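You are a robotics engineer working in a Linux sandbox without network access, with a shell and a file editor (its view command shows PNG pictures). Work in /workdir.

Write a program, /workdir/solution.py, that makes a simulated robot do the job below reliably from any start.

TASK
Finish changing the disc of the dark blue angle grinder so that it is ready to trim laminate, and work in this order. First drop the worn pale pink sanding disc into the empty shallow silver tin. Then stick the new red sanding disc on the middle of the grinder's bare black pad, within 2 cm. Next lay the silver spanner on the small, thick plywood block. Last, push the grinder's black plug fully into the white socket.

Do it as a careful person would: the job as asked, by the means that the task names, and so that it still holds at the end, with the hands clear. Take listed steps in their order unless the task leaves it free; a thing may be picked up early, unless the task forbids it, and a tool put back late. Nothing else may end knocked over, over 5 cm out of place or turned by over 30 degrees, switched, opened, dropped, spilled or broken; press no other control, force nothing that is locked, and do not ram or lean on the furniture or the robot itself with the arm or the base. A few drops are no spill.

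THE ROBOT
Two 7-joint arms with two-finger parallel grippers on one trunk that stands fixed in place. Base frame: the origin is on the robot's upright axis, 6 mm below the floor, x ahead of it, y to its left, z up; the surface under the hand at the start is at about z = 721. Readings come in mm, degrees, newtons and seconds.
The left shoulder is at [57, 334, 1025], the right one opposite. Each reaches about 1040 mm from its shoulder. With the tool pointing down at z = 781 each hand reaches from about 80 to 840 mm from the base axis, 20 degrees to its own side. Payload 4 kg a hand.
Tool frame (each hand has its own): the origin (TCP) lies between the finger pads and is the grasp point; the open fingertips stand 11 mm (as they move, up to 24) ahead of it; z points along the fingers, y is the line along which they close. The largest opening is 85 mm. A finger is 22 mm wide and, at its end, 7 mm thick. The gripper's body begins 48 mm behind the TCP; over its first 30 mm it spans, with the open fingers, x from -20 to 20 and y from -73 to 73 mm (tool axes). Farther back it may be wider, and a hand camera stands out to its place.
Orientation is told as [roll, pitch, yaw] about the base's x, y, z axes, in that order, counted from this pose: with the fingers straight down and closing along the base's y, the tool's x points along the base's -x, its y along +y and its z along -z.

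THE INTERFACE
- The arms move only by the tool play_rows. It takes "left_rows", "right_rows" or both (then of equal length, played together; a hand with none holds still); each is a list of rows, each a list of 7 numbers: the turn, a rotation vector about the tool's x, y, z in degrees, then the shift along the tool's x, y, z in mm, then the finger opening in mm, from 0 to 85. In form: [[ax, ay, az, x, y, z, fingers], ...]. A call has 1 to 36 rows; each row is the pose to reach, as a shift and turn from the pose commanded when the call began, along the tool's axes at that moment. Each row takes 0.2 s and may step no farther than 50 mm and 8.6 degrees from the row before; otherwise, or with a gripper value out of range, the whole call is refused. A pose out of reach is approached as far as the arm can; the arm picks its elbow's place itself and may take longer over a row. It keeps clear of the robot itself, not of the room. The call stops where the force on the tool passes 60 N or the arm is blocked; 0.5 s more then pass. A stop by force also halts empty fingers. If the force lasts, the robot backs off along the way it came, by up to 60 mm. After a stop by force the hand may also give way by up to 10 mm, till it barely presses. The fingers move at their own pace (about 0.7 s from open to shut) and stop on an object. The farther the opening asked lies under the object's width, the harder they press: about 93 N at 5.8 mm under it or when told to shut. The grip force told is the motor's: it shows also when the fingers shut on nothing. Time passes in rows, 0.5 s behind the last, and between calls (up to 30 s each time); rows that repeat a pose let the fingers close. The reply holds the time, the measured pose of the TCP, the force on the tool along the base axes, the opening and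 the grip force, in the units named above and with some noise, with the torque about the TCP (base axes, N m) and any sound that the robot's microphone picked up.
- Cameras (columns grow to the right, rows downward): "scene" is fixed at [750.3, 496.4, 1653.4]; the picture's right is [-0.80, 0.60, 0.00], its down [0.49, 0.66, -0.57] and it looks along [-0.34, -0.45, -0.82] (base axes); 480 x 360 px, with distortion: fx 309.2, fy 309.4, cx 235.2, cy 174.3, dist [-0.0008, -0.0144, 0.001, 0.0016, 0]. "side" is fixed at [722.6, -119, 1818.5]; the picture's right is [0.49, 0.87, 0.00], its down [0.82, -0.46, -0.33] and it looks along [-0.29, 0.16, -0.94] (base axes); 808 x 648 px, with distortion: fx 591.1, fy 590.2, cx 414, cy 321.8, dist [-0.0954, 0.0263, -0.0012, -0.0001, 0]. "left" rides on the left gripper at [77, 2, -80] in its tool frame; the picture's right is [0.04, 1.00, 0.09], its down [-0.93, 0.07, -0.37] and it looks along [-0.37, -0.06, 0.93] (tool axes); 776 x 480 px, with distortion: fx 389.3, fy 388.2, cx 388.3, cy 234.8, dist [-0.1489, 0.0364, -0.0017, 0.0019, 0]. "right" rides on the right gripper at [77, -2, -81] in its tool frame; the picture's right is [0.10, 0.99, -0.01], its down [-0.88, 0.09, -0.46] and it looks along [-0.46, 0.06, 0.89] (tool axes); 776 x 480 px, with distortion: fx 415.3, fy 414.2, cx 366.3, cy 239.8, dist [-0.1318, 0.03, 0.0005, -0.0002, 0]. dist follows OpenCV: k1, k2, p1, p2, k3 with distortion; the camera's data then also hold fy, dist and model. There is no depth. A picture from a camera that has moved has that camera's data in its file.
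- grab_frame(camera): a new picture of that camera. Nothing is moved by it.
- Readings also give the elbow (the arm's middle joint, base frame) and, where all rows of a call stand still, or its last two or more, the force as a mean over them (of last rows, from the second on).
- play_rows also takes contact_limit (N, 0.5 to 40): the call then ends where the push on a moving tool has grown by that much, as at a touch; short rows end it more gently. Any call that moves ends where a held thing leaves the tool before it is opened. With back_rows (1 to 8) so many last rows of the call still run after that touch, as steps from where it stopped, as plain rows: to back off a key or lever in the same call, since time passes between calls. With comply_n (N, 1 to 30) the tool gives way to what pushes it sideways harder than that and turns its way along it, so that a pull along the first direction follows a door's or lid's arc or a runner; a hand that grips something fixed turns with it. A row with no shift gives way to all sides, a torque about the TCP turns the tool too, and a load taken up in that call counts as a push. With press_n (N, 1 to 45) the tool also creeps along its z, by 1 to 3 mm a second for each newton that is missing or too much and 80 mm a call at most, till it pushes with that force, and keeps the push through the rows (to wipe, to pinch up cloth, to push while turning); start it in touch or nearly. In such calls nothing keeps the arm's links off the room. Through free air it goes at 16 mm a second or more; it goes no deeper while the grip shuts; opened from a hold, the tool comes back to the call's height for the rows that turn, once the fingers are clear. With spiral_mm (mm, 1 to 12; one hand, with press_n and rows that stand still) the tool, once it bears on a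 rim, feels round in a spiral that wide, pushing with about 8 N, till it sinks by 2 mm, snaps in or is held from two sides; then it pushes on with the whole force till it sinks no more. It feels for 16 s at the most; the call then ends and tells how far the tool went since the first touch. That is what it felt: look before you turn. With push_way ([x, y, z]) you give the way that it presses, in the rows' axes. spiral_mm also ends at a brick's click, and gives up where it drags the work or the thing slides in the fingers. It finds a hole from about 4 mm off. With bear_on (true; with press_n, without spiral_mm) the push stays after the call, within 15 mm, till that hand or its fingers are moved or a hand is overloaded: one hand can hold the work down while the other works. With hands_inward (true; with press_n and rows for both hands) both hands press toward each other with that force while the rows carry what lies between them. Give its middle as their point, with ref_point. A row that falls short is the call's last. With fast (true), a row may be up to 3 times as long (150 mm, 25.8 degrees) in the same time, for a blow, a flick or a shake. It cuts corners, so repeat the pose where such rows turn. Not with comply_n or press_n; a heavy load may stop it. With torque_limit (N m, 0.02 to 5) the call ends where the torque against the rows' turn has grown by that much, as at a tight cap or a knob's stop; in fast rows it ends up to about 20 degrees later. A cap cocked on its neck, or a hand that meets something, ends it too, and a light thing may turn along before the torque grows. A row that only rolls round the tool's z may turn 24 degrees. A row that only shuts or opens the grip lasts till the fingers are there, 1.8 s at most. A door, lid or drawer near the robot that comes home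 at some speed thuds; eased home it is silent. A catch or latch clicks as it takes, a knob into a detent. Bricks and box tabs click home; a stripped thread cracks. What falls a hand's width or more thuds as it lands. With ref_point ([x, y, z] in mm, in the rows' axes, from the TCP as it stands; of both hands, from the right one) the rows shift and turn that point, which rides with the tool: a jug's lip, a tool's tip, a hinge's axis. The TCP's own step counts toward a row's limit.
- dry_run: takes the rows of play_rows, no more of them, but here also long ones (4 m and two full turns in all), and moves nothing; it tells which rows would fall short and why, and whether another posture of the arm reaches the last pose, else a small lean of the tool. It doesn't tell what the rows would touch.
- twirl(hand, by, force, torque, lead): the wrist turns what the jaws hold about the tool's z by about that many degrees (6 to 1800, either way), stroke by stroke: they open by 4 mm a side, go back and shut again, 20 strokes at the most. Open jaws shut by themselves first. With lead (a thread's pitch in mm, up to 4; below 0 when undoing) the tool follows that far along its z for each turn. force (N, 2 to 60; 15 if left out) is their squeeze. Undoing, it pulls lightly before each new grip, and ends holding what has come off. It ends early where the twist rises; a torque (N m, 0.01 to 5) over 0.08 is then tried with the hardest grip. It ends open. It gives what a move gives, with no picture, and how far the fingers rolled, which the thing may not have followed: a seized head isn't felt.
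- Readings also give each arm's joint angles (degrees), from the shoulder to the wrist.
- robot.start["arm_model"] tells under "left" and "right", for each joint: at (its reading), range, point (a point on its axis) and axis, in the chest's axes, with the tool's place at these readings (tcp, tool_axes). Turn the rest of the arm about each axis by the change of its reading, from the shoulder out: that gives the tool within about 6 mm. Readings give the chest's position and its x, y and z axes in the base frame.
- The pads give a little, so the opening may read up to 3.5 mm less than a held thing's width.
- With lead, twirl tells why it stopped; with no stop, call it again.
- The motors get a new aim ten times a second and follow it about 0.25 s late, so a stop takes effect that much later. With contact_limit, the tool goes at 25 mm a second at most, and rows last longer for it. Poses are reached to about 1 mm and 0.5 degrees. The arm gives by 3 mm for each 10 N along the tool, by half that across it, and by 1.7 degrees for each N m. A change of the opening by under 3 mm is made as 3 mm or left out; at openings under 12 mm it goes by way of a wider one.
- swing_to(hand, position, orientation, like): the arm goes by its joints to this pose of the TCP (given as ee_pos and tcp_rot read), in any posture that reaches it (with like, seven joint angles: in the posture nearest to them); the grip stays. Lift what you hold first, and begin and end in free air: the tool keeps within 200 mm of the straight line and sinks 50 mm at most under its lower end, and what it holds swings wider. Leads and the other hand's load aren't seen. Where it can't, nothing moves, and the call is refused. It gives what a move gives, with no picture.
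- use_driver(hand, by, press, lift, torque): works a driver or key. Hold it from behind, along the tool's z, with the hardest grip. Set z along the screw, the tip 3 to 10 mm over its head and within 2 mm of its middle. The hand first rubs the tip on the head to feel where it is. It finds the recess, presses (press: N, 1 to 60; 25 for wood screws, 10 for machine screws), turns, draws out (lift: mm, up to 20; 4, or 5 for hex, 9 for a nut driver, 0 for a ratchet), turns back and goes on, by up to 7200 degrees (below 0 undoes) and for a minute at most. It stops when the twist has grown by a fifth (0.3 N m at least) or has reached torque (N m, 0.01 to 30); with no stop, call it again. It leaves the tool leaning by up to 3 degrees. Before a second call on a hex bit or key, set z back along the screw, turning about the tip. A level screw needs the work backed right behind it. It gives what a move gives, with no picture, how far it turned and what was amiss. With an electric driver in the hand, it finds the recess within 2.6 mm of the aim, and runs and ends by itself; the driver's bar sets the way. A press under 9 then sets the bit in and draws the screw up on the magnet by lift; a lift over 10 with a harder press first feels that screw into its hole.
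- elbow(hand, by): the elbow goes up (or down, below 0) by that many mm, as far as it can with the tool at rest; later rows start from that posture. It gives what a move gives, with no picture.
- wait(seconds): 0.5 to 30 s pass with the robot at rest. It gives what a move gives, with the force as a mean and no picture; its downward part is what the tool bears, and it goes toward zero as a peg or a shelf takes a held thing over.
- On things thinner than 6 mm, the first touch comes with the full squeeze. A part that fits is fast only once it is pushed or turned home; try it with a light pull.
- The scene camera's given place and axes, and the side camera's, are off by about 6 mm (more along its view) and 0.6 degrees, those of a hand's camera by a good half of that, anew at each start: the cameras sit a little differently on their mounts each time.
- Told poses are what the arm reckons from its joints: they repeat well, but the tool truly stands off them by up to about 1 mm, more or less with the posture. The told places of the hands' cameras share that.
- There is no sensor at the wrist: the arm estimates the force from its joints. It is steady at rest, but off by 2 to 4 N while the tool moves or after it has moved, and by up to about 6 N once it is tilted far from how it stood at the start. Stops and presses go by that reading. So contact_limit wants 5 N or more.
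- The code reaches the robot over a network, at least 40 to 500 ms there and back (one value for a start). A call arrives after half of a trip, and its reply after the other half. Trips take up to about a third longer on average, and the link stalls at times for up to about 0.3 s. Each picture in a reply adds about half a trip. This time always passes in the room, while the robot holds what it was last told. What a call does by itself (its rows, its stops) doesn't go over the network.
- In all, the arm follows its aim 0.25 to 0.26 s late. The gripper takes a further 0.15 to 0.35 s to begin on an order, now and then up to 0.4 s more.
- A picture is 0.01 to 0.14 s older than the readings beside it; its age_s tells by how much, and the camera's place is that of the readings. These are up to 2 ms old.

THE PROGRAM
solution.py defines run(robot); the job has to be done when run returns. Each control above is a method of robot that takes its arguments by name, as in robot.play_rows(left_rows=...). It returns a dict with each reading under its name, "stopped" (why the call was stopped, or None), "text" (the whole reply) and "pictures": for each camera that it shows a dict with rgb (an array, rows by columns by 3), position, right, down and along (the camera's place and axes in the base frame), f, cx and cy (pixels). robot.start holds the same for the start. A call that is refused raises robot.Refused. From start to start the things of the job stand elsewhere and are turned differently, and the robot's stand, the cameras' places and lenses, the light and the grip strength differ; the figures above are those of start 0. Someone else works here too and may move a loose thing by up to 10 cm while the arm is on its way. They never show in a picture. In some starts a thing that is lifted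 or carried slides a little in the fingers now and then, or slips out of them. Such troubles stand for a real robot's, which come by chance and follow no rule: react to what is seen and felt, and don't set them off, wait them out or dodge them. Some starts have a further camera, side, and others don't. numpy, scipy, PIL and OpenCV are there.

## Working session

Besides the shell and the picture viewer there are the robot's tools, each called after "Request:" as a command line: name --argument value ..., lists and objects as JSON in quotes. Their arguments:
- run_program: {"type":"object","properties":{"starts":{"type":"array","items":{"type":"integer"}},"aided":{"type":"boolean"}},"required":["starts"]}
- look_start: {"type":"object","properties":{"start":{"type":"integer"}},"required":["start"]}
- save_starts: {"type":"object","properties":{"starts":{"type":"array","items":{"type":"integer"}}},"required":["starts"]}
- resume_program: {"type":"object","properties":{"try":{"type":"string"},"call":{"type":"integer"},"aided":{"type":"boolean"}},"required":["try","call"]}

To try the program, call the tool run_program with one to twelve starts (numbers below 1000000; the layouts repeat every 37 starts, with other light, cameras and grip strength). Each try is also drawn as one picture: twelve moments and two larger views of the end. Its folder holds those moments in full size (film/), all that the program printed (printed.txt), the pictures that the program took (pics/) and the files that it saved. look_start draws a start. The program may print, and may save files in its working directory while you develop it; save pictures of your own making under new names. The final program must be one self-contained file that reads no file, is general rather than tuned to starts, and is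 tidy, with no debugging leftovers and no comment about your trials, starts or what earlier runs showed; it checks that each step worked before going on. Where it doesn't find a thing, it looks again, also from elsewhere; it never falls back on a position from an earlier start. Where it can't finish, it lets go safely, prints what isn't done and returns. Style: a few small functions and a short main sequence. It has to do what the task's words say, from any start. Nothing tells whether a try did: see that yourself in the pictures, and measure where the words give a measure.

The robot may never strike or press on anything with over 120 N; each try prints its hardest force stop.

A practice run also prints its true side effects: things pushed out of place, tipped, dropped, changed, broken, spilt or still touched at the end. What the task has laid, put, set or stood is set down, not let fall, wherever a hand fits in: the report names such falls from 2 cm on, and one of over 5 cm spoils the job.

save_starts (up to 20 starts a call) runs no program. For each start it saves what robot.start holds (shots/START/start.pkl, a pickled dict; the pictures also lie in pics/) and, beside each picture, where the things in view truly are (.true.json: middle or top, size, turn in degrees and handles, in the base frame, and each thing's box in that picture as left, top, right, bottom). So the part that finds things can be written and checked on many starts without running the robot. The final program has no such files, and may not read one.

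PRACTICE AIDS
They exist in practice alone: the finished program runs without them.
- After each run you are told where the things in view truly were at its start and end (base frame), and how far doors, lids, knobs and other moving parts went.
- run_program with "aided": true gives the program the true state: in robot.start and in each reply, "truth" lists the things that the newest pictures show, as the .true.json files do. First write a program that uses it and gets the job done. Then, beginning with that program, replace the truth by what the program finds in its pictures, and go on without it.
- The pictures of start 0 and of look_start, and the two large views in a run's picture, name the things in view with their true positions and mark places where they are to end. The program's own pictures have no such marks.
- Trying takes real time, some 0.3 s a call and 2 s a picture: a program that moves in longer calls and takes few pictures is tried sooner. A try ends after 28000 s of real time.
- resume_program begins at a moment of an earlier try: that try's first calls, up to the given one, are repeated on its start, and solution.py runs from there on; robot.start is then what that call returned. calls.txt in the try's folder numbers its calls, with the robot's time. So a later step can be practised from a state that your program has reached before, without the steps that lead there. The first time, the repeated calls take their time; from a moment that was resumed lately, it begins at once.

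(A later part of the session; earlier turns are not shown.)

```bash
cd /workdir; ls -la shots/36 shots/36/pics shots/39/pics; mkdir -p dev; cat > dev/common.py <<'E'
import pickle, json, glob, os, numpy as np, cv2
def load(s):
    d=pickle.load(open(f'/workdir/shots/{s}/start.pkl','rb'))
    T={}
    for f in glob.glob(f'/workdir/shots/{s}/pics/*.true.json'):
        for t in json.load(open(f))['things']:
            T.setdefault(t['name'],t)
    return d,T
def starts():
    return sorted(int(os.path.basename(p)) for p in glob.glob('/workdir/shots/*'))
def sheet(ims,cols,path,labels=None,size=None):
    if size is None: size=(ims[0].shape[1],ims[0].shape[0])
    out=[]
    for i,im in enumerate(ims):
        im=cv2.resize(im,size,interpolation=cv2.INTER_AREA if im.shape[1]>size[0] else cv2.INTER_CUBIC).copy()
        if im.ndim==2: im=np.dstack([im]*3)
        if labels is not None: cv2.putText(im,str(labels[i]),(4,16),cv2.FONT_HERSHEY_SIMPLEX,0.55,(255,255,0),2)
        out.append(im)
    while len(out)%cols: out.append(np.zeros_like(out[0]))
    rows=[np.hstack(out[i:i+cols]) for i in range(0,len(out),cols)]
    cv2.imwrite(path,np.vstack(rows)[:,:,::-1])
E
cd dev; python3 -c "
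from common import *
names=['used sanding disc','wood stain tin','new coarse disc','small wax polish tin','shallow tin','grinder pad face','spanner','plywood block','grinder plug','socket','cut-off glue bottle','glue spreader','claw hammer']
D={s:load(s) for s in starts()}
print(set(n for s in D for n in D[s][1]))
for n in names[:6]:
    print(n)
    for s,(d,T) in D.items():
        t=T.get(n)
        if t: print(' ',s,[int(x) for x in t.get('centre',t.get('top'))],[int(x) for x in t['size']],t['yaw'],t.get('tilt'),t.get('foot_top_z'))
" | awk '{printf "%s%s", $0, (NR%2?"  |":"\n")}'
```

```text
shots/36:
total 4240
drwxr-xr-x  3 agent agent    4096 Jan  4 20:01 .
drwxr-xr-x 42 agent agent    4096 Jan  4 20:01 ..
drwxr-xr-x  2 agent agent    4096 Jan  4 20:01 pics
-rw-r--r--  1 agent agent 4329450 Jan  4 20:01 start.pkl

shots/36/pics:
total 1876
drwxr-xr-x 2 agent agent   4096 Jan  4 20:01 .
drwxr-xr-x 3 agent agent   4096 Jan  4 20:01 ..
-rw-r--r-- 1 agent agent    270 Jan  1  1970 000_left.json
-rw-r--r-- 1 agent agent 506182 Jan  1  1970 000_left.png
-rw-r--r-- 1 agent agent    277 Jan  1  1970 000_right.json
-rw-r--r-- 1 agent agent 458809 Jan  1  1970 000_right.png
-rw-r--r-- 1 agent agent    273 Jan  1  1970 000_scene.json
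-rw-r--r-- 1 agent agent 281982 Jan  1  1970 000_scene.png
-rw-r--r-- 1 agent agent    275 Jan  1  1970 000_side.json
-rw-r--r-- 1 agent agent 640062 Jan  1  1970 000_side.png

shots/39/pics:
total 2132
drwxr-xr-x 2 agent agent   4096 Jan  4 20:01 .
drwxr-xr-x 3 agent agent   4096 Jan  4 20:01 ..
-rw-r--r-- 1 agent agent    275 Jan  1  1970 000_left.json
-rw-r--r-- 1 agent agent 539944 Jan  1  1970 000_left.png
-rw-r--r-- 1 agent agent    276 Jan  1  1970 000_right.json
-rw-r--r-- 1 agent agent 597093 Jan  1  1970 000_right.png
-rw-r--r-- 1 agent agent    276 Jan  1  1970 000_scene.json
-rw-r--r-- 1 agent agent 244509 Jan  1  1970 000_scene.png
-rw-r--r-- 1 agent agent    275 Jan  1  1970 000_side.json
-rw-r--r-- 1 agent agent 773580 Jan  1  1970 000_side.png
{'grinder pad', 'amber screw tub', 'small wax polish tin', 'cut-off glue bottle', 'grinder switch', 'new coarse disc', 'wood stain tin', 'socket', 'grinder plug', 'used sanding disc', 'grinder pad face', 'spanner', 'plywood block', 'glue spreader', 'claw hammer', 'shallow tin', 'flat file', 'angle grinder', 'laminate chip', 'grinder cord'}  |used sanding disc
  0 [503, -62, 835] [95, 95, 1] 97.0 0 [834.0, 835.0]  |  1 [540, -113, 821] [94, 94, 1] 89.0 0 [821.0, 822.0]
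  2 [535, -134, 818] [93, 93, 1] 95.0 0 [817.0, 818.0]  |  3 [591, -128, 923] [106, 106, 1] 93.0 0 [923.0, 924.0]
  4 [522, -125, 813] [94, 94, 1] 87.0 0 [813.0, 814.0]  |  5 [535, -63, 897] [104, 104, 1] 94.0 0 [897.0, 898.0]
  6 [540, -166, 839] [96, 96, 1] 85.0 0 [839.0, 840.0]  |  7 [538, -132, 814] [93, 93, 1] 94.0 0 [813.0, 814.0]
  8 [575, -71, 888] [103, 103, 1] 93.0 0 [888.0, 889.0]  |  9 [553, -124, 824] [95, 95, 1] 95.0 0 [823.0, 825.0]
  10 [495, -109, 832] [96, 96, 1] 91.0 0 [832.0, 833.0]  |  11 [509, -19, 824] [94, 94, 1] 89.0 0 [823.0, 825.0]
  12 [530, -111, 834] [96, 96, 1] 94.0 0 [834.0, 835.0]  |  13 [570, -76, 935] [108, 108, 2] 93.0 0 [934.0, 936.0]
  14 [517, -96, 842] [98, 98, 1] 94.0 0 [841.0, 843.0]  |  15 [535, -103, 804] [93, 93, 1] 94.0 0 [803.0, 805.0]
  16 [546, -119, 813] [93, 93, 1] 94.0 0 [812.0, 814.0]  |  17 [535, -111, 830] [96, 96, 1] 88.0 0 [829.0, 830.0]
  18 [569, -130, 890] [103, 103, 1] 88.0 0 [889.0, 891.0]  |  19 [501, -145, 938] [108, 108, 2] 87.0 0 [938.0, 939.0]
  20 [534, -107, 819] [94, 94, 1] 88.0 0 [818.0, 820.0]  |  21 [514, -62, 812] [93, 93, 1] 91.0 0 [811.0, 812.0]
  22 [532, -81, 928] [108, 108, 2] 96.0 0 [927.0, 929.0]  |  23 [502, -49, 810] [93, 93, 1] 95.0 0 [810.0, 811.0]
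  24 [495, -133, 921] [105, 105, 1] 89.0 0 [921.0, 922.0]  |  25 [566, -211, 897] [103, 103, 1] 84.0 0 [897.0, 898.0]
  26 [515, -131, 911] [104, 104, 1] 90.0 0 [910.0, 912.0]  |  27 [507, -33, 817] [94, 94, 1] 85.0 0 [817.0, 818.0]
  28 [503, -158, 820] [95, 95, 1] 88.0 0 [819.0, 820.0]  |  29 [579, -149, 902] [103, 103, 1] 94.0 0 [901.0, 902.0]
  30 [535, -236, 909] [105, 105, 1] 85.0 0 [908.0, 910.0]  |  31 [530, -142, 822] [94, 94, 1] 86.0 0 [821.0, 823.0]
  32 [501, -59, 795] [92, 92, 1] 95.0 0 [794.0, 796.0]  |  33 [530, -159, 831] [96, 96, 1] 85.0 0 [830.0, 831.0]
  34 [529, -202, 832] [97, 97, 1] 85.0 0 [831.0, 832.0]  |  35 [499, -199, 907] [105, 105, 1] 88.0 0 [907.0, 908.0]
  37 [503, -62, 835] [95, 95, 1] 97.0 0 [834.0, 835.0]  |  38 [540, -113, 821] [94, 94, 1] 89.0 0 [821.0, 822.0]
wood stain tin  |  0 [522, -55, 778] [103, 103, 113] 97.0 0 [721.0, 834.0]
  1 [560, -108, 765] [101, 101, 111] 89.0 0 [710.0, 821.0]  |  2 [554, -128, 762] [100, 100, 110] 95.0 0 [707.0, 817.0]
  3 [614, -122, 860] [114, 114, 125] 93.0 0 [798.0, 923.0]  |  5 [557, -56, 835] [112, 112, 122] 94.0 0 [774.0, 897.0]
  6 [560, -163, 782] [103, 103, 113] 85.0 0 [725.0, 839.0]  |  7 [556, -126, 758] [100, 100, 109] 94.0 0 [704.0, 813.0]
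  8 [597, -65, 827] [111, 111, 122] 93.0 0 [766.0, 888.0]  |  9 [572, -118, 767] [102, 102, 112] 95.0 0 [712.0, 823.0]
  10 [515, -104, 775] [103, 103, 113] 91.0 0 [719.0, 832.0]  |  11 [529, -14, 768] [102, 102, 111] 89.0 0 [712.0, 823.0]
  12 [550, -104, 777] [103, 103, 113] 94.0 0 [721.0, 834.0]  |  13 [593, -70, 871] [116, 116, 127] 93.0 0 [807.0, 934.0]
  14 [537, -90, 784] [105, 105, 115] 94.0 0 [726.0, 841.0]  |  16 [565, -113, 757] [100, 100, 110] 94.0 0 [702.0, 812.0]
  17 [555, -107, 772] [104, 104, 114] 88.0 0 [716.0, 829.0]  |  18 [592, -126, 828] [111, 111, 122] 88.0 0 [768.0, 889.0]
  19 [525, -141, 874] [116, 116, 127] 87.0 0 [810.0, 938.0]  |  20 [554, -103, 763] [102, 102, 111] 88.0 0 [707.0, 818.0]
  21 [533, -56, 756] [100, 100, 110] 91.0 0 [701.0, 811.0]  |  22 [555, -73, 864] [116, 116, 127] 96.0 0 [801.0, 927.0]
  23 [520, -43, 755] [100, 100, 109] 95.0 0 [700.0, 810.0]  |  24 [518, -128, 858] [114, 114, 124] 89.0 0 [796.0, 921.0]
  25 [588, -208, 836] [111, 111, 121] 84.0 0 [776.0, 897.0]  |  26 [537, -126, 849] [112, 112, 123] 90.0 0 [787.0, 910.0]
  27 [527, -30, 761] [102, 102, 111] 85.0 0 [706.0, 817.0]  |  28 [523, -154, 763] [102, 102, 112] 88.0 0 [708.0, 819.0]
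  29 [601, -142, 840] [112, 112, 122] 94.0 0 [779.0, 901.0]  |  30 [558, -233, 846] [114, 114, 124] 85.0 0 [784.0, 908.0]
  31 [549, -139, 766] [102, 102, 111] 86.0 0 [710.0, 821.0]  |  32 [519, -53, 740] [100, 100, 109] 95.0 0 [686.0, 794.0]
  33 [551, -156, 773] [104, 104, 113] 85.0 0 [717.0, 830.0]  |  34 [549, -198, 774] [105, 105, 114] 85.0 0 [717.0, 831.0]
  35 [522, -195, 844] [114, 114, 124] 88.0 0 [782.0, 907.0]  |  37 [522, -55, 778] [103, 103, 113] 97.0 0 [721.0, 834.0]
  38 [560, -108, 765] [101, 101, 111] 89.0 0 [710.0, 821.0]  |new coarse disc
  0 [473, 122, 788] [95, 95, 1] 97.0 0 [787.0, 789.0]  |  1 [536, 71, 777] [94, 94, 1] 89.0 0 [776.0, 778.0]
  2 [512, 46, 776] [93, 93, 1] 95.0 0 [775.0, 776.0]  |  3 [570, 77, 878] [106, 106, 1] 93.0 0 [877.0, 879.0]
  4 [525, 59, 773] [94, 94, 1] 87.0 0 [773.0, 774.0]  |  5 [510, 138, 850] [104, 104, 1] 94.0 0 [850.0, 851.0]
  6 [548, 21, 793] [96, 96, 1] 85.0 0 [792.0, 794.0]  |  7 [516, 48, 766] [93, 93, 1] 94.0 0 [766.0, 767.0]
  8 [556, 129, 840] [103, 103, 1] 93.0 0 [840.0, 841.0]  |  9 [529, 59, 780] [95, 95, 1] 95.0 0 [779.0, 780.0]
  10 [484, 78, 786] [96, 96, 1] 91.0 0 [786.0, 787.0]  |  11 [503, 165, 779] [94, 94, 1] 89.0 0 [778.0, 779.0]
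  12 [508, 75, 793] [96, 96, 1] 94.0 0 [793.0, 794.0]  |  13 [549, 132, 884] [108, 108, 2] 93.0 0 [883.0, 885.0]
  14 [496, 93, 792] [98, 98, 1] 94.0 0 [791.0, 793.0]  |  15 [514, 78, 764] [93, 93, 1] 94.0 0 [763.0, 765.0]
  16 [523, 61, 766] [93, 93, 1] 94.0 0 [765.0, 767.0]  |  17 [532, 77, 784] [96, 96, 1] 88.0 0 [784.0, 785.0]
  18 [567, 71, 843] [103, 103, 1] 88.0 0 [842.0, 843.0]  |  19 [503, 65, 889] [108, 108, 2] 87.0 0 [888.0, 890.0]
  20 [531, 77, 781] [94, 94, 1] 88.0 0 [781.0, 782.0]  |  21 [502, 119, 772] [93, 93, 1] 91.0 0 [771.0, 773.0]
  22 [503, 127, 876] [108, 108, 2] 96.0 0 [875.0, 877.0]  |  23 [478, 130, 763] [93, 93, 1] 95.0 0 [762.0, 763.0]
  24 [491, 73, 870] [105, 105, 1] 89.0 0 [869.0, 871.0]  |  25 [578, -11, 851] [103, 103, 1] 84.0 0 [851.0, 852.0]
  26 [506, 71, 861] [104, 104, 1] 90.0 0 [861.0, 862.0]  |  27 [514, 150, 771] [94, 94, 1] 85.0 0 [770.0, 772.0]
  28 [499, 27, 773] [95, 95, 1] 88.0 0 [772.0, 773.0]  |  29 [557, 52, 857] [103, 103, 1] 94.0 0 [856.0, 857.0]
  30 [543, -31, 857] [105, 105, 1] 85.0 0 [857.0, 858.0]  |  31 [535, 42, 777] [94, 94, 1] 86.0 0 [777.0, 778.0]
  32 [477, 119, 748] [92, 92, 1] 95.0 0 [747.0, 748.0]  |  33 [537, 28, 788] [96, 96, 1] 85.0 0 [787.0, 789.0]
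  34 [537, -13, 788] [97, 97, 1] 85.0 0 [787.0, 788.0]  |  35 [498, 6, 860] [105, 105, 1] 88.0 0 [860.0, 861.0]
  37 [473, 122, 788] [95, 95, 1] 97.0 0 [787.0, 789.0]  |  38 [536, 71, 777] [94, 94, 1] 89.0 0 [776.0, 778.0]
small wax polish tin  |  0 [473, 122, 754] [68, 68, 66] 97.0 0 [721.0, 787.0]
  1 [536, 71, 743] [68, 68, 66] 89.0 0 [710.0, 776.0]  |  2 [512, 46, 741] [69, 69, 68] 95.0 0 [707.0, 775.0]
  3 [570, 77, 838] [82, 82, 79] 93.0 0 [798.0, 877.0]  |  4 [525, 59, 737] [73, 73, 71] 87.0 0 [702.0, 773.0]
  5 [510, 138, 812] [78, 78, 76] 94.0 0 [774.0, 850.0]  |  6 [548, 21, 759] [69, 69, 67] 85.0 0 [725.0, 792.0]
  7 [516, 48, 735] [64, 64, 62] 94.0 0 [704.0, 766.0]  |  8 [556, 129, 803] [76, 76, 74] 93.0 0 [766.0, 840.0]
  10 [484, 78, 752] [69, 69, 67] 91.0 0 [719.0, 786.0]  |  11 [503, 165, 745] [68, 68, 66] 89.0 0 [712.0, 778.0]
  12 [508, 75, 757] [74, 74, 72] 94.0 0 [721.0, 793.0]  |  13 [549, 132, 845] [78, 78, 76] 93.0 0 [807.0, 883.0]
  14 [496, 93, 759] [67, 67, 65] 94.0 0 [726.0, 791.0]  |  15 [514, 78, 728] [72, 72, 70] 94.0 0 [693.0, 763.0]
  16 [523, 61, 734] [65, 65, 63] 94.0 0 [702.0, 765.0]  |  17 [532, 77, 750] [70, 70, 68] 88.0 0 [716.0, 784.0]
  18 [567, 71, 805] [76, 76, 74] 88.0 0 [768.0, 842.0]  |  19 [503, 65, 849] [80, 80, 78] 87.0 0 [810.0, 888.0]
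  20 [531, 77, 744] [75, 75, 73] 88.0 0 [707.0, 781.0]  |  22 [503, 127, 838] [77, 77, 74] 96.0 0 [801.0, 875.0]
  23 [478, 131, 731] [64, 64, 62] 95.0 0 [700.0, 762.0]  |  24 [491, 73, 833] [75, 75, 73] 89.0 0 [796.0, 869.0]
  25 [578, -11, 813] [77, 77, 75] 84.0 0 [776.0, 851.0]  |  26 [506, 71, 824] [75, 75, 73] 90.0 0 [787.0, 861.0]
  27 [514, 150, 738] [67, 67, 65] 85.0 0 [706.0, 770.0]  |  29 [557, 52, 817] [79, 79, 77] 94.0 0 [779.0, 856.0]
  30 [543, -31, 820] [75, 75, 73] 85.0 0 [784.0, 857.0]  |  31 [535, 42, 743] [68, 68, 66] 86.0 0 [710.0, 777.0]
  33 [537, 28, 752] [73, 73, 71] 85.0 0 [717.0, 787.0]  |  34 [537, -13, 752] [72, 72, 70] 85.0 0 [717.0, 787.0]
  35 [498, 6, 821] [80, 80, 77] 88.0 0 [782.0, 860.0]  |  37 [473, 122, 754] [68, 68, 66] 97.0 0 [721.0, 787.0]
  38 [536, 71, 743] [68, 68, 66] 89.0 0 [710.0, 776.0]  |shallow tin
  0 [728, -24, 746] [123, 120, 49] -179.0 0 [721.0, 770.0]  |  1 [757, -128, 734] [121, 118, 48] 75.0 0 [710.0, 758.0]
  2 [741, -133, 731] [120, 117, 48] 175.0 0 [707.0, 755.0]  |  3 [796, -110, 825] [136, 133, 54] -94.0 0 [798.0, 852.0]
  4 [724, -160, 726] [121, 118, 48] -99.0 0 [702.0, 750.0]  |  5 [781, 39, 801] [134, 131, 53] 4.0 0 [774.0, 827.0]
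  6 [783, -145, 750] [124, 120, 49] -10.0 0 [725.0, 775.0]  |  7 [771, -134, 727] [119, 116, 47] 3.0 0 [704.0, 751.0]
  8 [751, -70, 793] [133, 130, 53] 92.0 0 [766.0, 819.0]  |  9 [747, -136, 736] [122, 119, 48] 20.0 0 [712.0, 760.0]
  10 [729, -60, 743] [123, 120, 49] -159.0 0 [719.0, 768.0]  |  11 [742, -42, 736] [122, 119, 48] 168.0 0 [712.0, 760.0]
  12 [772, -104, 745] [124, 120, 49] -106.0 0 [721.0, 770.0]  |  13 [752, -95, 835] [139, 135, 55] 175.0 0 [807.0, 862.0]
  14 [688, -110, 751] [126, 123, 50] 115.0 0 [726.0, 776.0]  |  15 [755, -111, 717] [120, 117, 48] -4.0 0 [693.0, 741.0]
  16 [703, -122, 726] [120, 117, 48] -161.0 0 [702.0, 750.0]  |  17 [789, 7, 740] [124, 121, 49] -125.0 0 [716.0, 765.0]
  18 [802, -154, 794] [133, 130, 53] -94.0 0 [768.0, 820.0]  |  19 [713, -186, 838] [139, 136, 55] -88.0 0 [810.0, 866.0]
  20 [699, -133, 732] [121, 118, 48] 73.0 0 [707.0, 756.0]  |  21 [719, 10, 725] [120, 117, 48] 13.0 0 [701.0, 749.0]
  22 [788, -13, 828] [139, 135, 55] 87.0 0 [801.0, 856.0]  |  23 [674, -65, 724] [120, 117, 48] 63.0 0 [700.0, 748.0]
  24 [733, -150, 823] [136, 133, 54] 5.0 0 [796.0, 850.0]  |  25 [798, -256, 802] [132, 129, 53] -167.0 0 [776.0, 828.0]
  26 [736, -135, 814] [134, 131, 53] -19.0 0 [787.0, 841.0]  |  27 [714, -61, 730] [121, 118, 48] 22.0 0 [706.0, 754.0]
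  28 [751, -26, 732] [122, 119, 48] 176.0 0 [708.0, 756.0]  |  29 [829, -69, 805] [133, 130, 53] -106.0 0 [779.0, 832.0]
  30 [812, -288, 811] [136, 133, 54] 155.0 0 [784.0, 838.0]  |  31 [740, -144, 734] [122, 118, 48] -15.0 0 [710.0, 758.0]
  32 [669, -63, 709] [119, 116, 47] 84.0 0 [686.0, 733.0]  |  33 [682, -178, 741] [124, 121, 49] 83.0 0 [717.0, 766.0]
  34 [766, -244, 742] [125, 122, 50] 68.0 0 [717.0, 766.0]  |  35 [749, -230, 809] [136, 133, 54] 42.0 0 [782.0, 836.0]
  37 [728, -24, 746] [123, 120, 49] -179.0 0 [721.0, 770.0]  |  38 [757, -128, 734] [121, 118, 48] 75.0 0 [710.0, 758.0]
grinder pad face  |  0 [615, 422, 817] [99, 99] 97.0 None None
  1 [716, 343, 804] [98, 98] 89.0 None None  |  2 [660, 334, 801] [97, 97] 95.0 None None
  3 [748, 400, 904] [110, 110] 93.0 None None  |  4 [715, 324, 796] [97, 97] 87.0 None None
  5 [678, 458, 878] [108, 108] 94.0 None None  |  6 [750, 287, 822] [100, 100] 85.0 None None
  7 [668, 332, 797] [96, 96] 94.0 None None  |  8 [731, 442, 870] [107, 107] 93.0 None None
  9 [681, 352, 807] [98, 98] 95.0 None None  |  10 [658, 362, 815] [100, 100] 91.0 None None
  11 [681, 441, 807] [98, 98] 89.0 None None  |  12 [663, 370, 817] [100, 100] 94.0 None None
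  13 [729, 461, 915] [112, 112] 93.0 None None  |  14 [656, 392, 824] [101, 101] 94.0 None None
  15 [666, 365, 787] [97, 97] 94.0 None None  |  16 [674, 348, 796] [97, 97] 94.0 None None
  17 [720, 355, 812] [100, 100] 88.0 None None  |  18 [766, 369, 871] [107, 107] 88.0 None None
  19 [717, 374, 919] [112, 112] 87.0 None None  |  20 [713, 349, 802] [98, 98] 88.0 None None
  21 [668, 397, 795] [97, 97] 91.0 None None  |  22 [670, 462, 909] [112, 112] 96.0 None None
  23 [626, 418, 794] [97, 97] 95.0 None None  |  24 [694, 379, 902] [110, 110] 89.0 None None
  25 [798, 270, 879] [107, 107] 84.0 None None  |  26 [697, 378, 892] [108, 108] 90.0 None None
  27 [711, 412, 800] [98, 98] 85.0 None None  |  28 [682, 300, 803] [98, 98] 88.0 None None
  29 [729, 368, 883] [107, 107] 94.0 None None  |  30 [763, 262, 890] [110, 110] 85.0 None None
  31 [730, 305, 805] [98, 98] 86.0 None None  |  32 [623, 405, 778] [96, 96] 95.0 None None
  33 [737, 297, 813] [100, 100] 85.0 None None  |  34 [740, 256, 814] [101, 101] 85.0 None None
  35 [706, 309, 888] [110, 110] 88.0 None None  |  37 [616, 422, 817] [99, 99] 97.0 None None
  38 [716, 343, 804] [98, 98] 89.0 None None  |
```

```bash
cd /workdir/dev; python3 -c "
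from common import *
D={s:load(s) for s in starts()}
for s,(d,T) in D.items():
    o=f'{s:2d} {sorted(d[\"pictures\"])[-1]:5s}'
    for n in ['spanner','plywood block','grinder plug','socket','cut-off glue bottle']:
        t=T.get(n)
        if t: o+=' |'+n[:4]+' '+','.join(str(int(x)) for x in t['centre'])+' '+'x'.join(str(int(x)) for x in t['size'])+f' y{int(t[\"yaw\"])} t{t[\"tilt\"]}'
    print(o)
for n in ['amber screw tub','flat file','angle grinder','laminate chip']:
    for s,(d,T) in D.items():
        if n in T: print(s,T[n]); break
ims=[D[s][0]['pictures']['scene']['rgb'] for s in range(1,13)]
sheet(ims,4,'/tmp/a.png',list(range(1,13)))
ims=[D[s][0]['pictures']['right']['rgb'] for s in range(1,7)]
sheet(ims,2,'/tmp/b.png',list(range(1,13)))
ims=[D[s][0]['pictures']['left']['rgb'] for s in range(1,7)]
sheet(ims,2,'/tmp/c.png',list(range(1,13)))
"
```

```text
 0 side  |span 671,134,725 157x27x8 y-13 t1 |plyw 378,264,729 127x91x16 y-35 t0 |grin 485,-458,741 34x38x41 y147 t14 |sock 400,-367,751 84x84x22 y97 t0 |cut- 553,275,853 81x79x264 y124 t0
 1 side  |span 680,30,714 171x29x9 y13 t1 |plyw 442,202,719 138x99x18 y84 t0 |grin 438,-159,730 34x38x40 y142 t9 |sock 399,-395,739 84x84x22 y89 t0 |cut- 706,200,843 84x82x267 y124 t0
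 2 side  |span 718,35,711 152x26x8 y-149 t1 |plyw 437,188,715 123x88x16 y-44 t0 |grin 487,-215,727 33x37x40 y-22 t4 |sock 425,-427,736 84x84x22 y95 t0 |cut- 652,144,835 85x83x255 y78 t0
 3 side  |span 819,71,802 180x31x9 y-96 t1 |plyw 508,190,807 145x104x19 y-176 t0 |grin 521,-240,821 38x42x45 y37 t1 |sock 459,-459,832 84x84x22 y93 t0 |cut- 695,175,948 89x87x300 y139 t0
 4 side  |span 680,10,705 152x26x8 y47 t1 |plyw 484,191,710 122x87x16 y165 t0 |grin 433,-457,722 34x38x40 y-169 t0 |sock 370,-402,731 84x84x22 y87 t0 |cut- 713,211,825 78x76x247 y120 t0
 5 side  |span 790,162,778 168x29x9 y171 t1 |plyw 410,291,783 136x97x17 y-77 t0 |grin 462,-82,796 37x42x45 y75 t15 |sock 411,-390,808 84x84x22 y94 t0 |cut- 688,292,912 96x93x277 y106 t0
 6 side  |span 648,-81,729 162x28x8 y-104 t1 |plyw 518,165,734 131x93x17 y39 t0 |grin 422,-293,746 34x38x41 y-14 t1 |sock 376,-444,756 84x84x22 y85 t0 |cut- 710,124,848 79x77x246 y138 t0
 7 side  |span 701,16,707 149x26x8 y-135 t1 |plyw 478,222,711 121x86x15 y-168 t0 |grin 476,-287,724 33x37x40 y-86 t0 |sock 424,-423,732 84x84x22 y94 t0 |cut- 701,212,822 79x77x236 y91 t0
 8 side  |span 790,136,770 169x29x9 y-149 t1 |plyw 504,266,775 136x97x17 y-136 t0 |grin 459,-286,788 37x41x44 y145 t10 |sock 443,-392,799 84x84x22 y93 t0 |cut- 731,323,916 85x83x299 y144 t0
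 9 side  |span 660,17,715 153x26x8 y134 t1 |plyw 533,196,720 124x88x16 y87 t0 |grin 522,-201,732 34x38x41 y-138 t1 |sock 440,-423,741 84x84x22 y95 t0 |cut- 654,179,831 88x86x240 y87 t0
10 side  |span 636,92,722 155x27x8 y-142 t1 |plyw 374,187,727 125x89x16 y-98 t0 |grin 423,-295,739 34x38x41 y87 t8 |sock 360,-402,749 84x84x22 y91 t0 |cut- 595,243,855 86x84x272 y105 t0
11 side  |span 646,126,715 169x29x9 y81 t1 |plyw 402,206,721 136x97x18 y90 t0 |grin 432,-115,727 34x38x41 y116 t45 |sock 369,-305,741 84x84x22 y89 t0 |cut- 610,340,842 77x75x260 y127 t0
12 side  |span 702,85,724 161x28x8 y72 t1 |plyw 490,216,729 130x93x17 y-31 t0 |grin 430,-243,741 34x38x41 y-111 t14 |sock 414,-412,751 84x84x22 y94 t0 |cut- 644,195,858 84x82x275 y63 t0
13 side  |span 728,132,811 175x30x9 y-101 t1 |plyw 477,265,816 142x101x18 y83 t0 |grin 435,-175,829 39x43x46 y-105 t18 |sock 435,-413,843 84x84x22 y93 t0 |cut- 661,260,963 100x97x312 y58 t0
14 side  |span 723,108,730 169x29x9 y137 t1 |plyw 402,255,735 137x97x18 y152 t0 |grin 425,-89,747 35x39x42 y-29 t0 |sock 397,-402,757 84x84x22 y94 t0 |cut- 595,257,859 86x84x267 y74 t0
15 side  |span 706,39,697 157x27x8 y100 t1 |plyw 459,251,701 127x90x16 y-167 t0 |grin 486,-311,714 34x37x40 y-119 t8 |sock 421,-397,722 84x84x22 y94 t0 |cut- 659,193,811 84x82x236 y118 t0
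16 side  |span 731,14,706 160x28x8 y-171 t1 |plyw 438,210,711 129x92x17 y8 t0 |grin 409,-215,720 33x37x40 y-82 t33 |sock 434,-412,731 84x84x22 y94 t0 |cut- 676,161,826 77x75x247 y59 t0
17 side  |span 637,-6,719 169x29x9 y94 t1 |plyw 439,229,724 137x97x18 y90 t0 |grin 440,-66,736 35x38x41 y179 t31 |sock 386,-400,746 84x84x22 y88 t0 |cut- 726,231,842 83x81x253 y97 t0
18 side  |span 727,-16,771 168x29x9 y-178 t1 |plyw 561,206,776 135x97x17 y-35 t0 |grin 550,-222,790 37x41x44 y111 t1 |sock 412,-440,801 84x84x22 y88 t0 |cut- 765,250,916 97x95x296 y132 t0
19 side  |span 772,3,814 175x30x9 y157 t1 |plyw 521,220,819 141x101x18 y-67 t0 |grin 392,-331,833 39x43x46 y-95 t5 |sock 332,-466,846 84x84x22 y87 t0 |cut- 696,226,966 100x98x311 y81 t0
20 side  |span 693,3,711 154x27x8 y-121 t1 |plyw 505,212,715 124x89x16 y116 t0 |grin 463,-171,728 34x38x40 y-126 t3 |sock 390,-390,737 84x84x22 y88 t0 |cut- 700,219,831 77x75x247 y67 t0
21 side  |span 745,100,705 154x27x8 y167 t1 |plyw 418,249,709 124x89x16 y-153 t0 |grin 410,-200,721 33x37x40 y-24 t1 |sock 385,-347,730 84x84x22 y91 t0 |cut- 592,251,833 76x74x262 y151 t0
22 side  |span 637,35,805 187x32x10 y121 t1 |plyw 467,271,810 151x107x19 y-1 t0 |grin 500,-256,824 39x43x46 y125 t3 |sock 410,-423,836 84x84x22 y96 t0 |cut- 679,263,948 87x85x295 y45 t0
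23 side  |span 681,116,704 166x28x9 y48 t1 |plyw 444,236,709 134x95x17 y-178 t0 |grin 395,-236,720 33x37x40 y102 t49 |sock 392,-342,729 84x84x22 y95 t0 |cut- 622,286,834 76x74x267 y53 t0
24 side  |span 734,49,800 174x30x9 y-60 t1 |plyw 410,222,805 140x100x18 y160 t0 |grin 394,-192,819 38x42x45 y171 t8 |sock 336,-451,831 84x84x22 y89 t0 |cut- 622,193,939 92x90x286 y71 t0
25 side  |span 724,-83,779 168x29x9 y-171 t1 |plyw 532,140,784 136x97x17 y165 t0 |grin 470,-354,798 37x41x44 y145 t5 |sock 387,-507,809 84x84x22 y84 t0 |cut- 779,147,909 88x85x267 y137 t0
26 side  |span 644,2,791 174x30x9 y-20 t1 |plyw 388,213,796 140x100x18 y-63 t0 |grin 462,-258,810 37x42x45 y-36 t4 |sock 366,-449,821 84x84x22 y90 t0 |cut- 622,198,938 89x86x302 y118 t0
27 side  |span 608,57,709 153x26x8 y0 t1 |plyw 469,310,714 123x88x16 y-9 t0 |grin 386,-68,726 34x38x40 y54 t12 |sock 348,-307,735 84x84x22 y85 t0 |cut- 619,262,835 76x74x259 y83 t0
28 side  |span 651,-13,711 169x29x9 y78 t1 |plyw 515,187,716 136x97x18 y178 t0 |grin 427,-268,728 34x38x41 y103 t10 |sock 358,-442,737 84x84x22 y88 t0 |cut- 661,169,834 81x79x253 y112 t0
29 side  |span 793,74,783 178x31x9 y-152 t1 |plyw 431,124,788 143x102x18 y-90 t0 |grin 458,-212,801 37x41x44 y-6 t6 |sock 451,-472,812 84x84x22 y94 t0 |cut- 687,180,919 85x83x281 y86 t0
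30 side  |span 754,-68,788 175x30x9 y41 t1 |plyw 544,123,793 141x101x18 y158 t0 |grin 509,-346,801 38x42x45 y127 t45 |sock 358,-545,818 84x84x22 y85 t0 |cut- 713,58,936 97x94x304 y75 t0
31 side  |span 696,-47,714 155x27x8 y-163 t1 |plyw 541,185,718 125x89x16 y-147 t0 |grin 410,-207,730 34x38x41 y-110 t11 |sock 372,-418,740 84x84x22 y86 t0 |cut- 680,128,831 81x79x241 y51 t0
32 side  |span 631,110,689 165x28x9 y-134 t1 |plyw 411,240,694 133x95x17 y-107 t0 |grin 371,-146,703 33x37x40 y-77 t27 |sock 392,-350,714 84x84x22 y95 t0 |cut- 626,249,809 79x77x246 y142 t0
33 side  |span 643,-24,720 168x29x9 y53 t1 |plyw 420,33,725 136x97x17 y-78 t0 |grin 347,-57,736 35x38x41 y-97 t83 |sock 369,-440,747 84x84x22 y85 t0 |cut- 685,132,856 84x82x279 y133 t0
34 side  |span 773,-48,720 163x28x8 y-4 t1 |plyw 423,89,725 131x94x17 y100 t0 |grin 404,-187,738 35x39x42 y137 t41 |sock 364,-483,747 84x84x22 y85 t0 |cut- 638,140,856 79x77x279 y85 t0
35 side  |span 705,5,786 179x31x9 y-101 t1 |plyw 401,175,791 144x103x19 y18 t0 |grin 472,-310,805 38x42x45 y-36 t1 |sock 335,-515,816 84x84x22 y88 t0 |cut- 662,131,914 94x91x264 y44 t0
36 side 
37 side  |span 671,134,725 157x27x8 y-13 t1 |plyw 378,264,729 127x91x16 y-35 t0 |grin 484,-459,741 34x38x41 y148 t14 |sock 400,-367,751 84x84x22 y97 t0 |cut- 553,275,853 81x79x264 y124 t0
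38 side  |span 680,30,714 171x29x9 y13 t1 |plyw 442,202,719 138x99x18 y84 t0 |grin 438,-159,730 34x38x40 y142 t9 |sock 399,-395,739 84x84x22 y89 t0 |cut- 706,200,843 84x82x267 y124 t0
39 side 
7 {'name': 'amber screw tub', 'centre': [717.0, -248.0, 740.0], 'size': [69.0, 68.0, 73.0], 'yaw': 64.0, 'tilt': 0, 'foot_top_z': [704.0, 777.0], 'box': [243, 441, 290, 484]}
15 {'name': 'flat file', 'centre': [596.0, 435.0, 695.0], 'size': [252.0, 19.0, 4.0], 'yaw': -173.0, 'tilt': 0, 'foot_top_z': [693.0, 697.0], 'box': [263, 549, 389, 567]}
1 {'name': 'angle grinder', 'centre': [602.0, 346.0, 744.0], 'size': [287.0, 59.0, 68.0], 'yaw': -1.0, 'tilt': 180, 'foot_top_z': [710.0, 778.0], 'box': [403, 453, 484, 508]}
4 {'name': 'laminate chip', 'centre': [620.0, -324.0, 703.0], 'size': [28.0, 8.0, 1.0], 'yaw': 169.0, 'tilt': 0, 'foot_top_z': [702.0, 703.0], 'box': [532, 430, 546, 437]}
```

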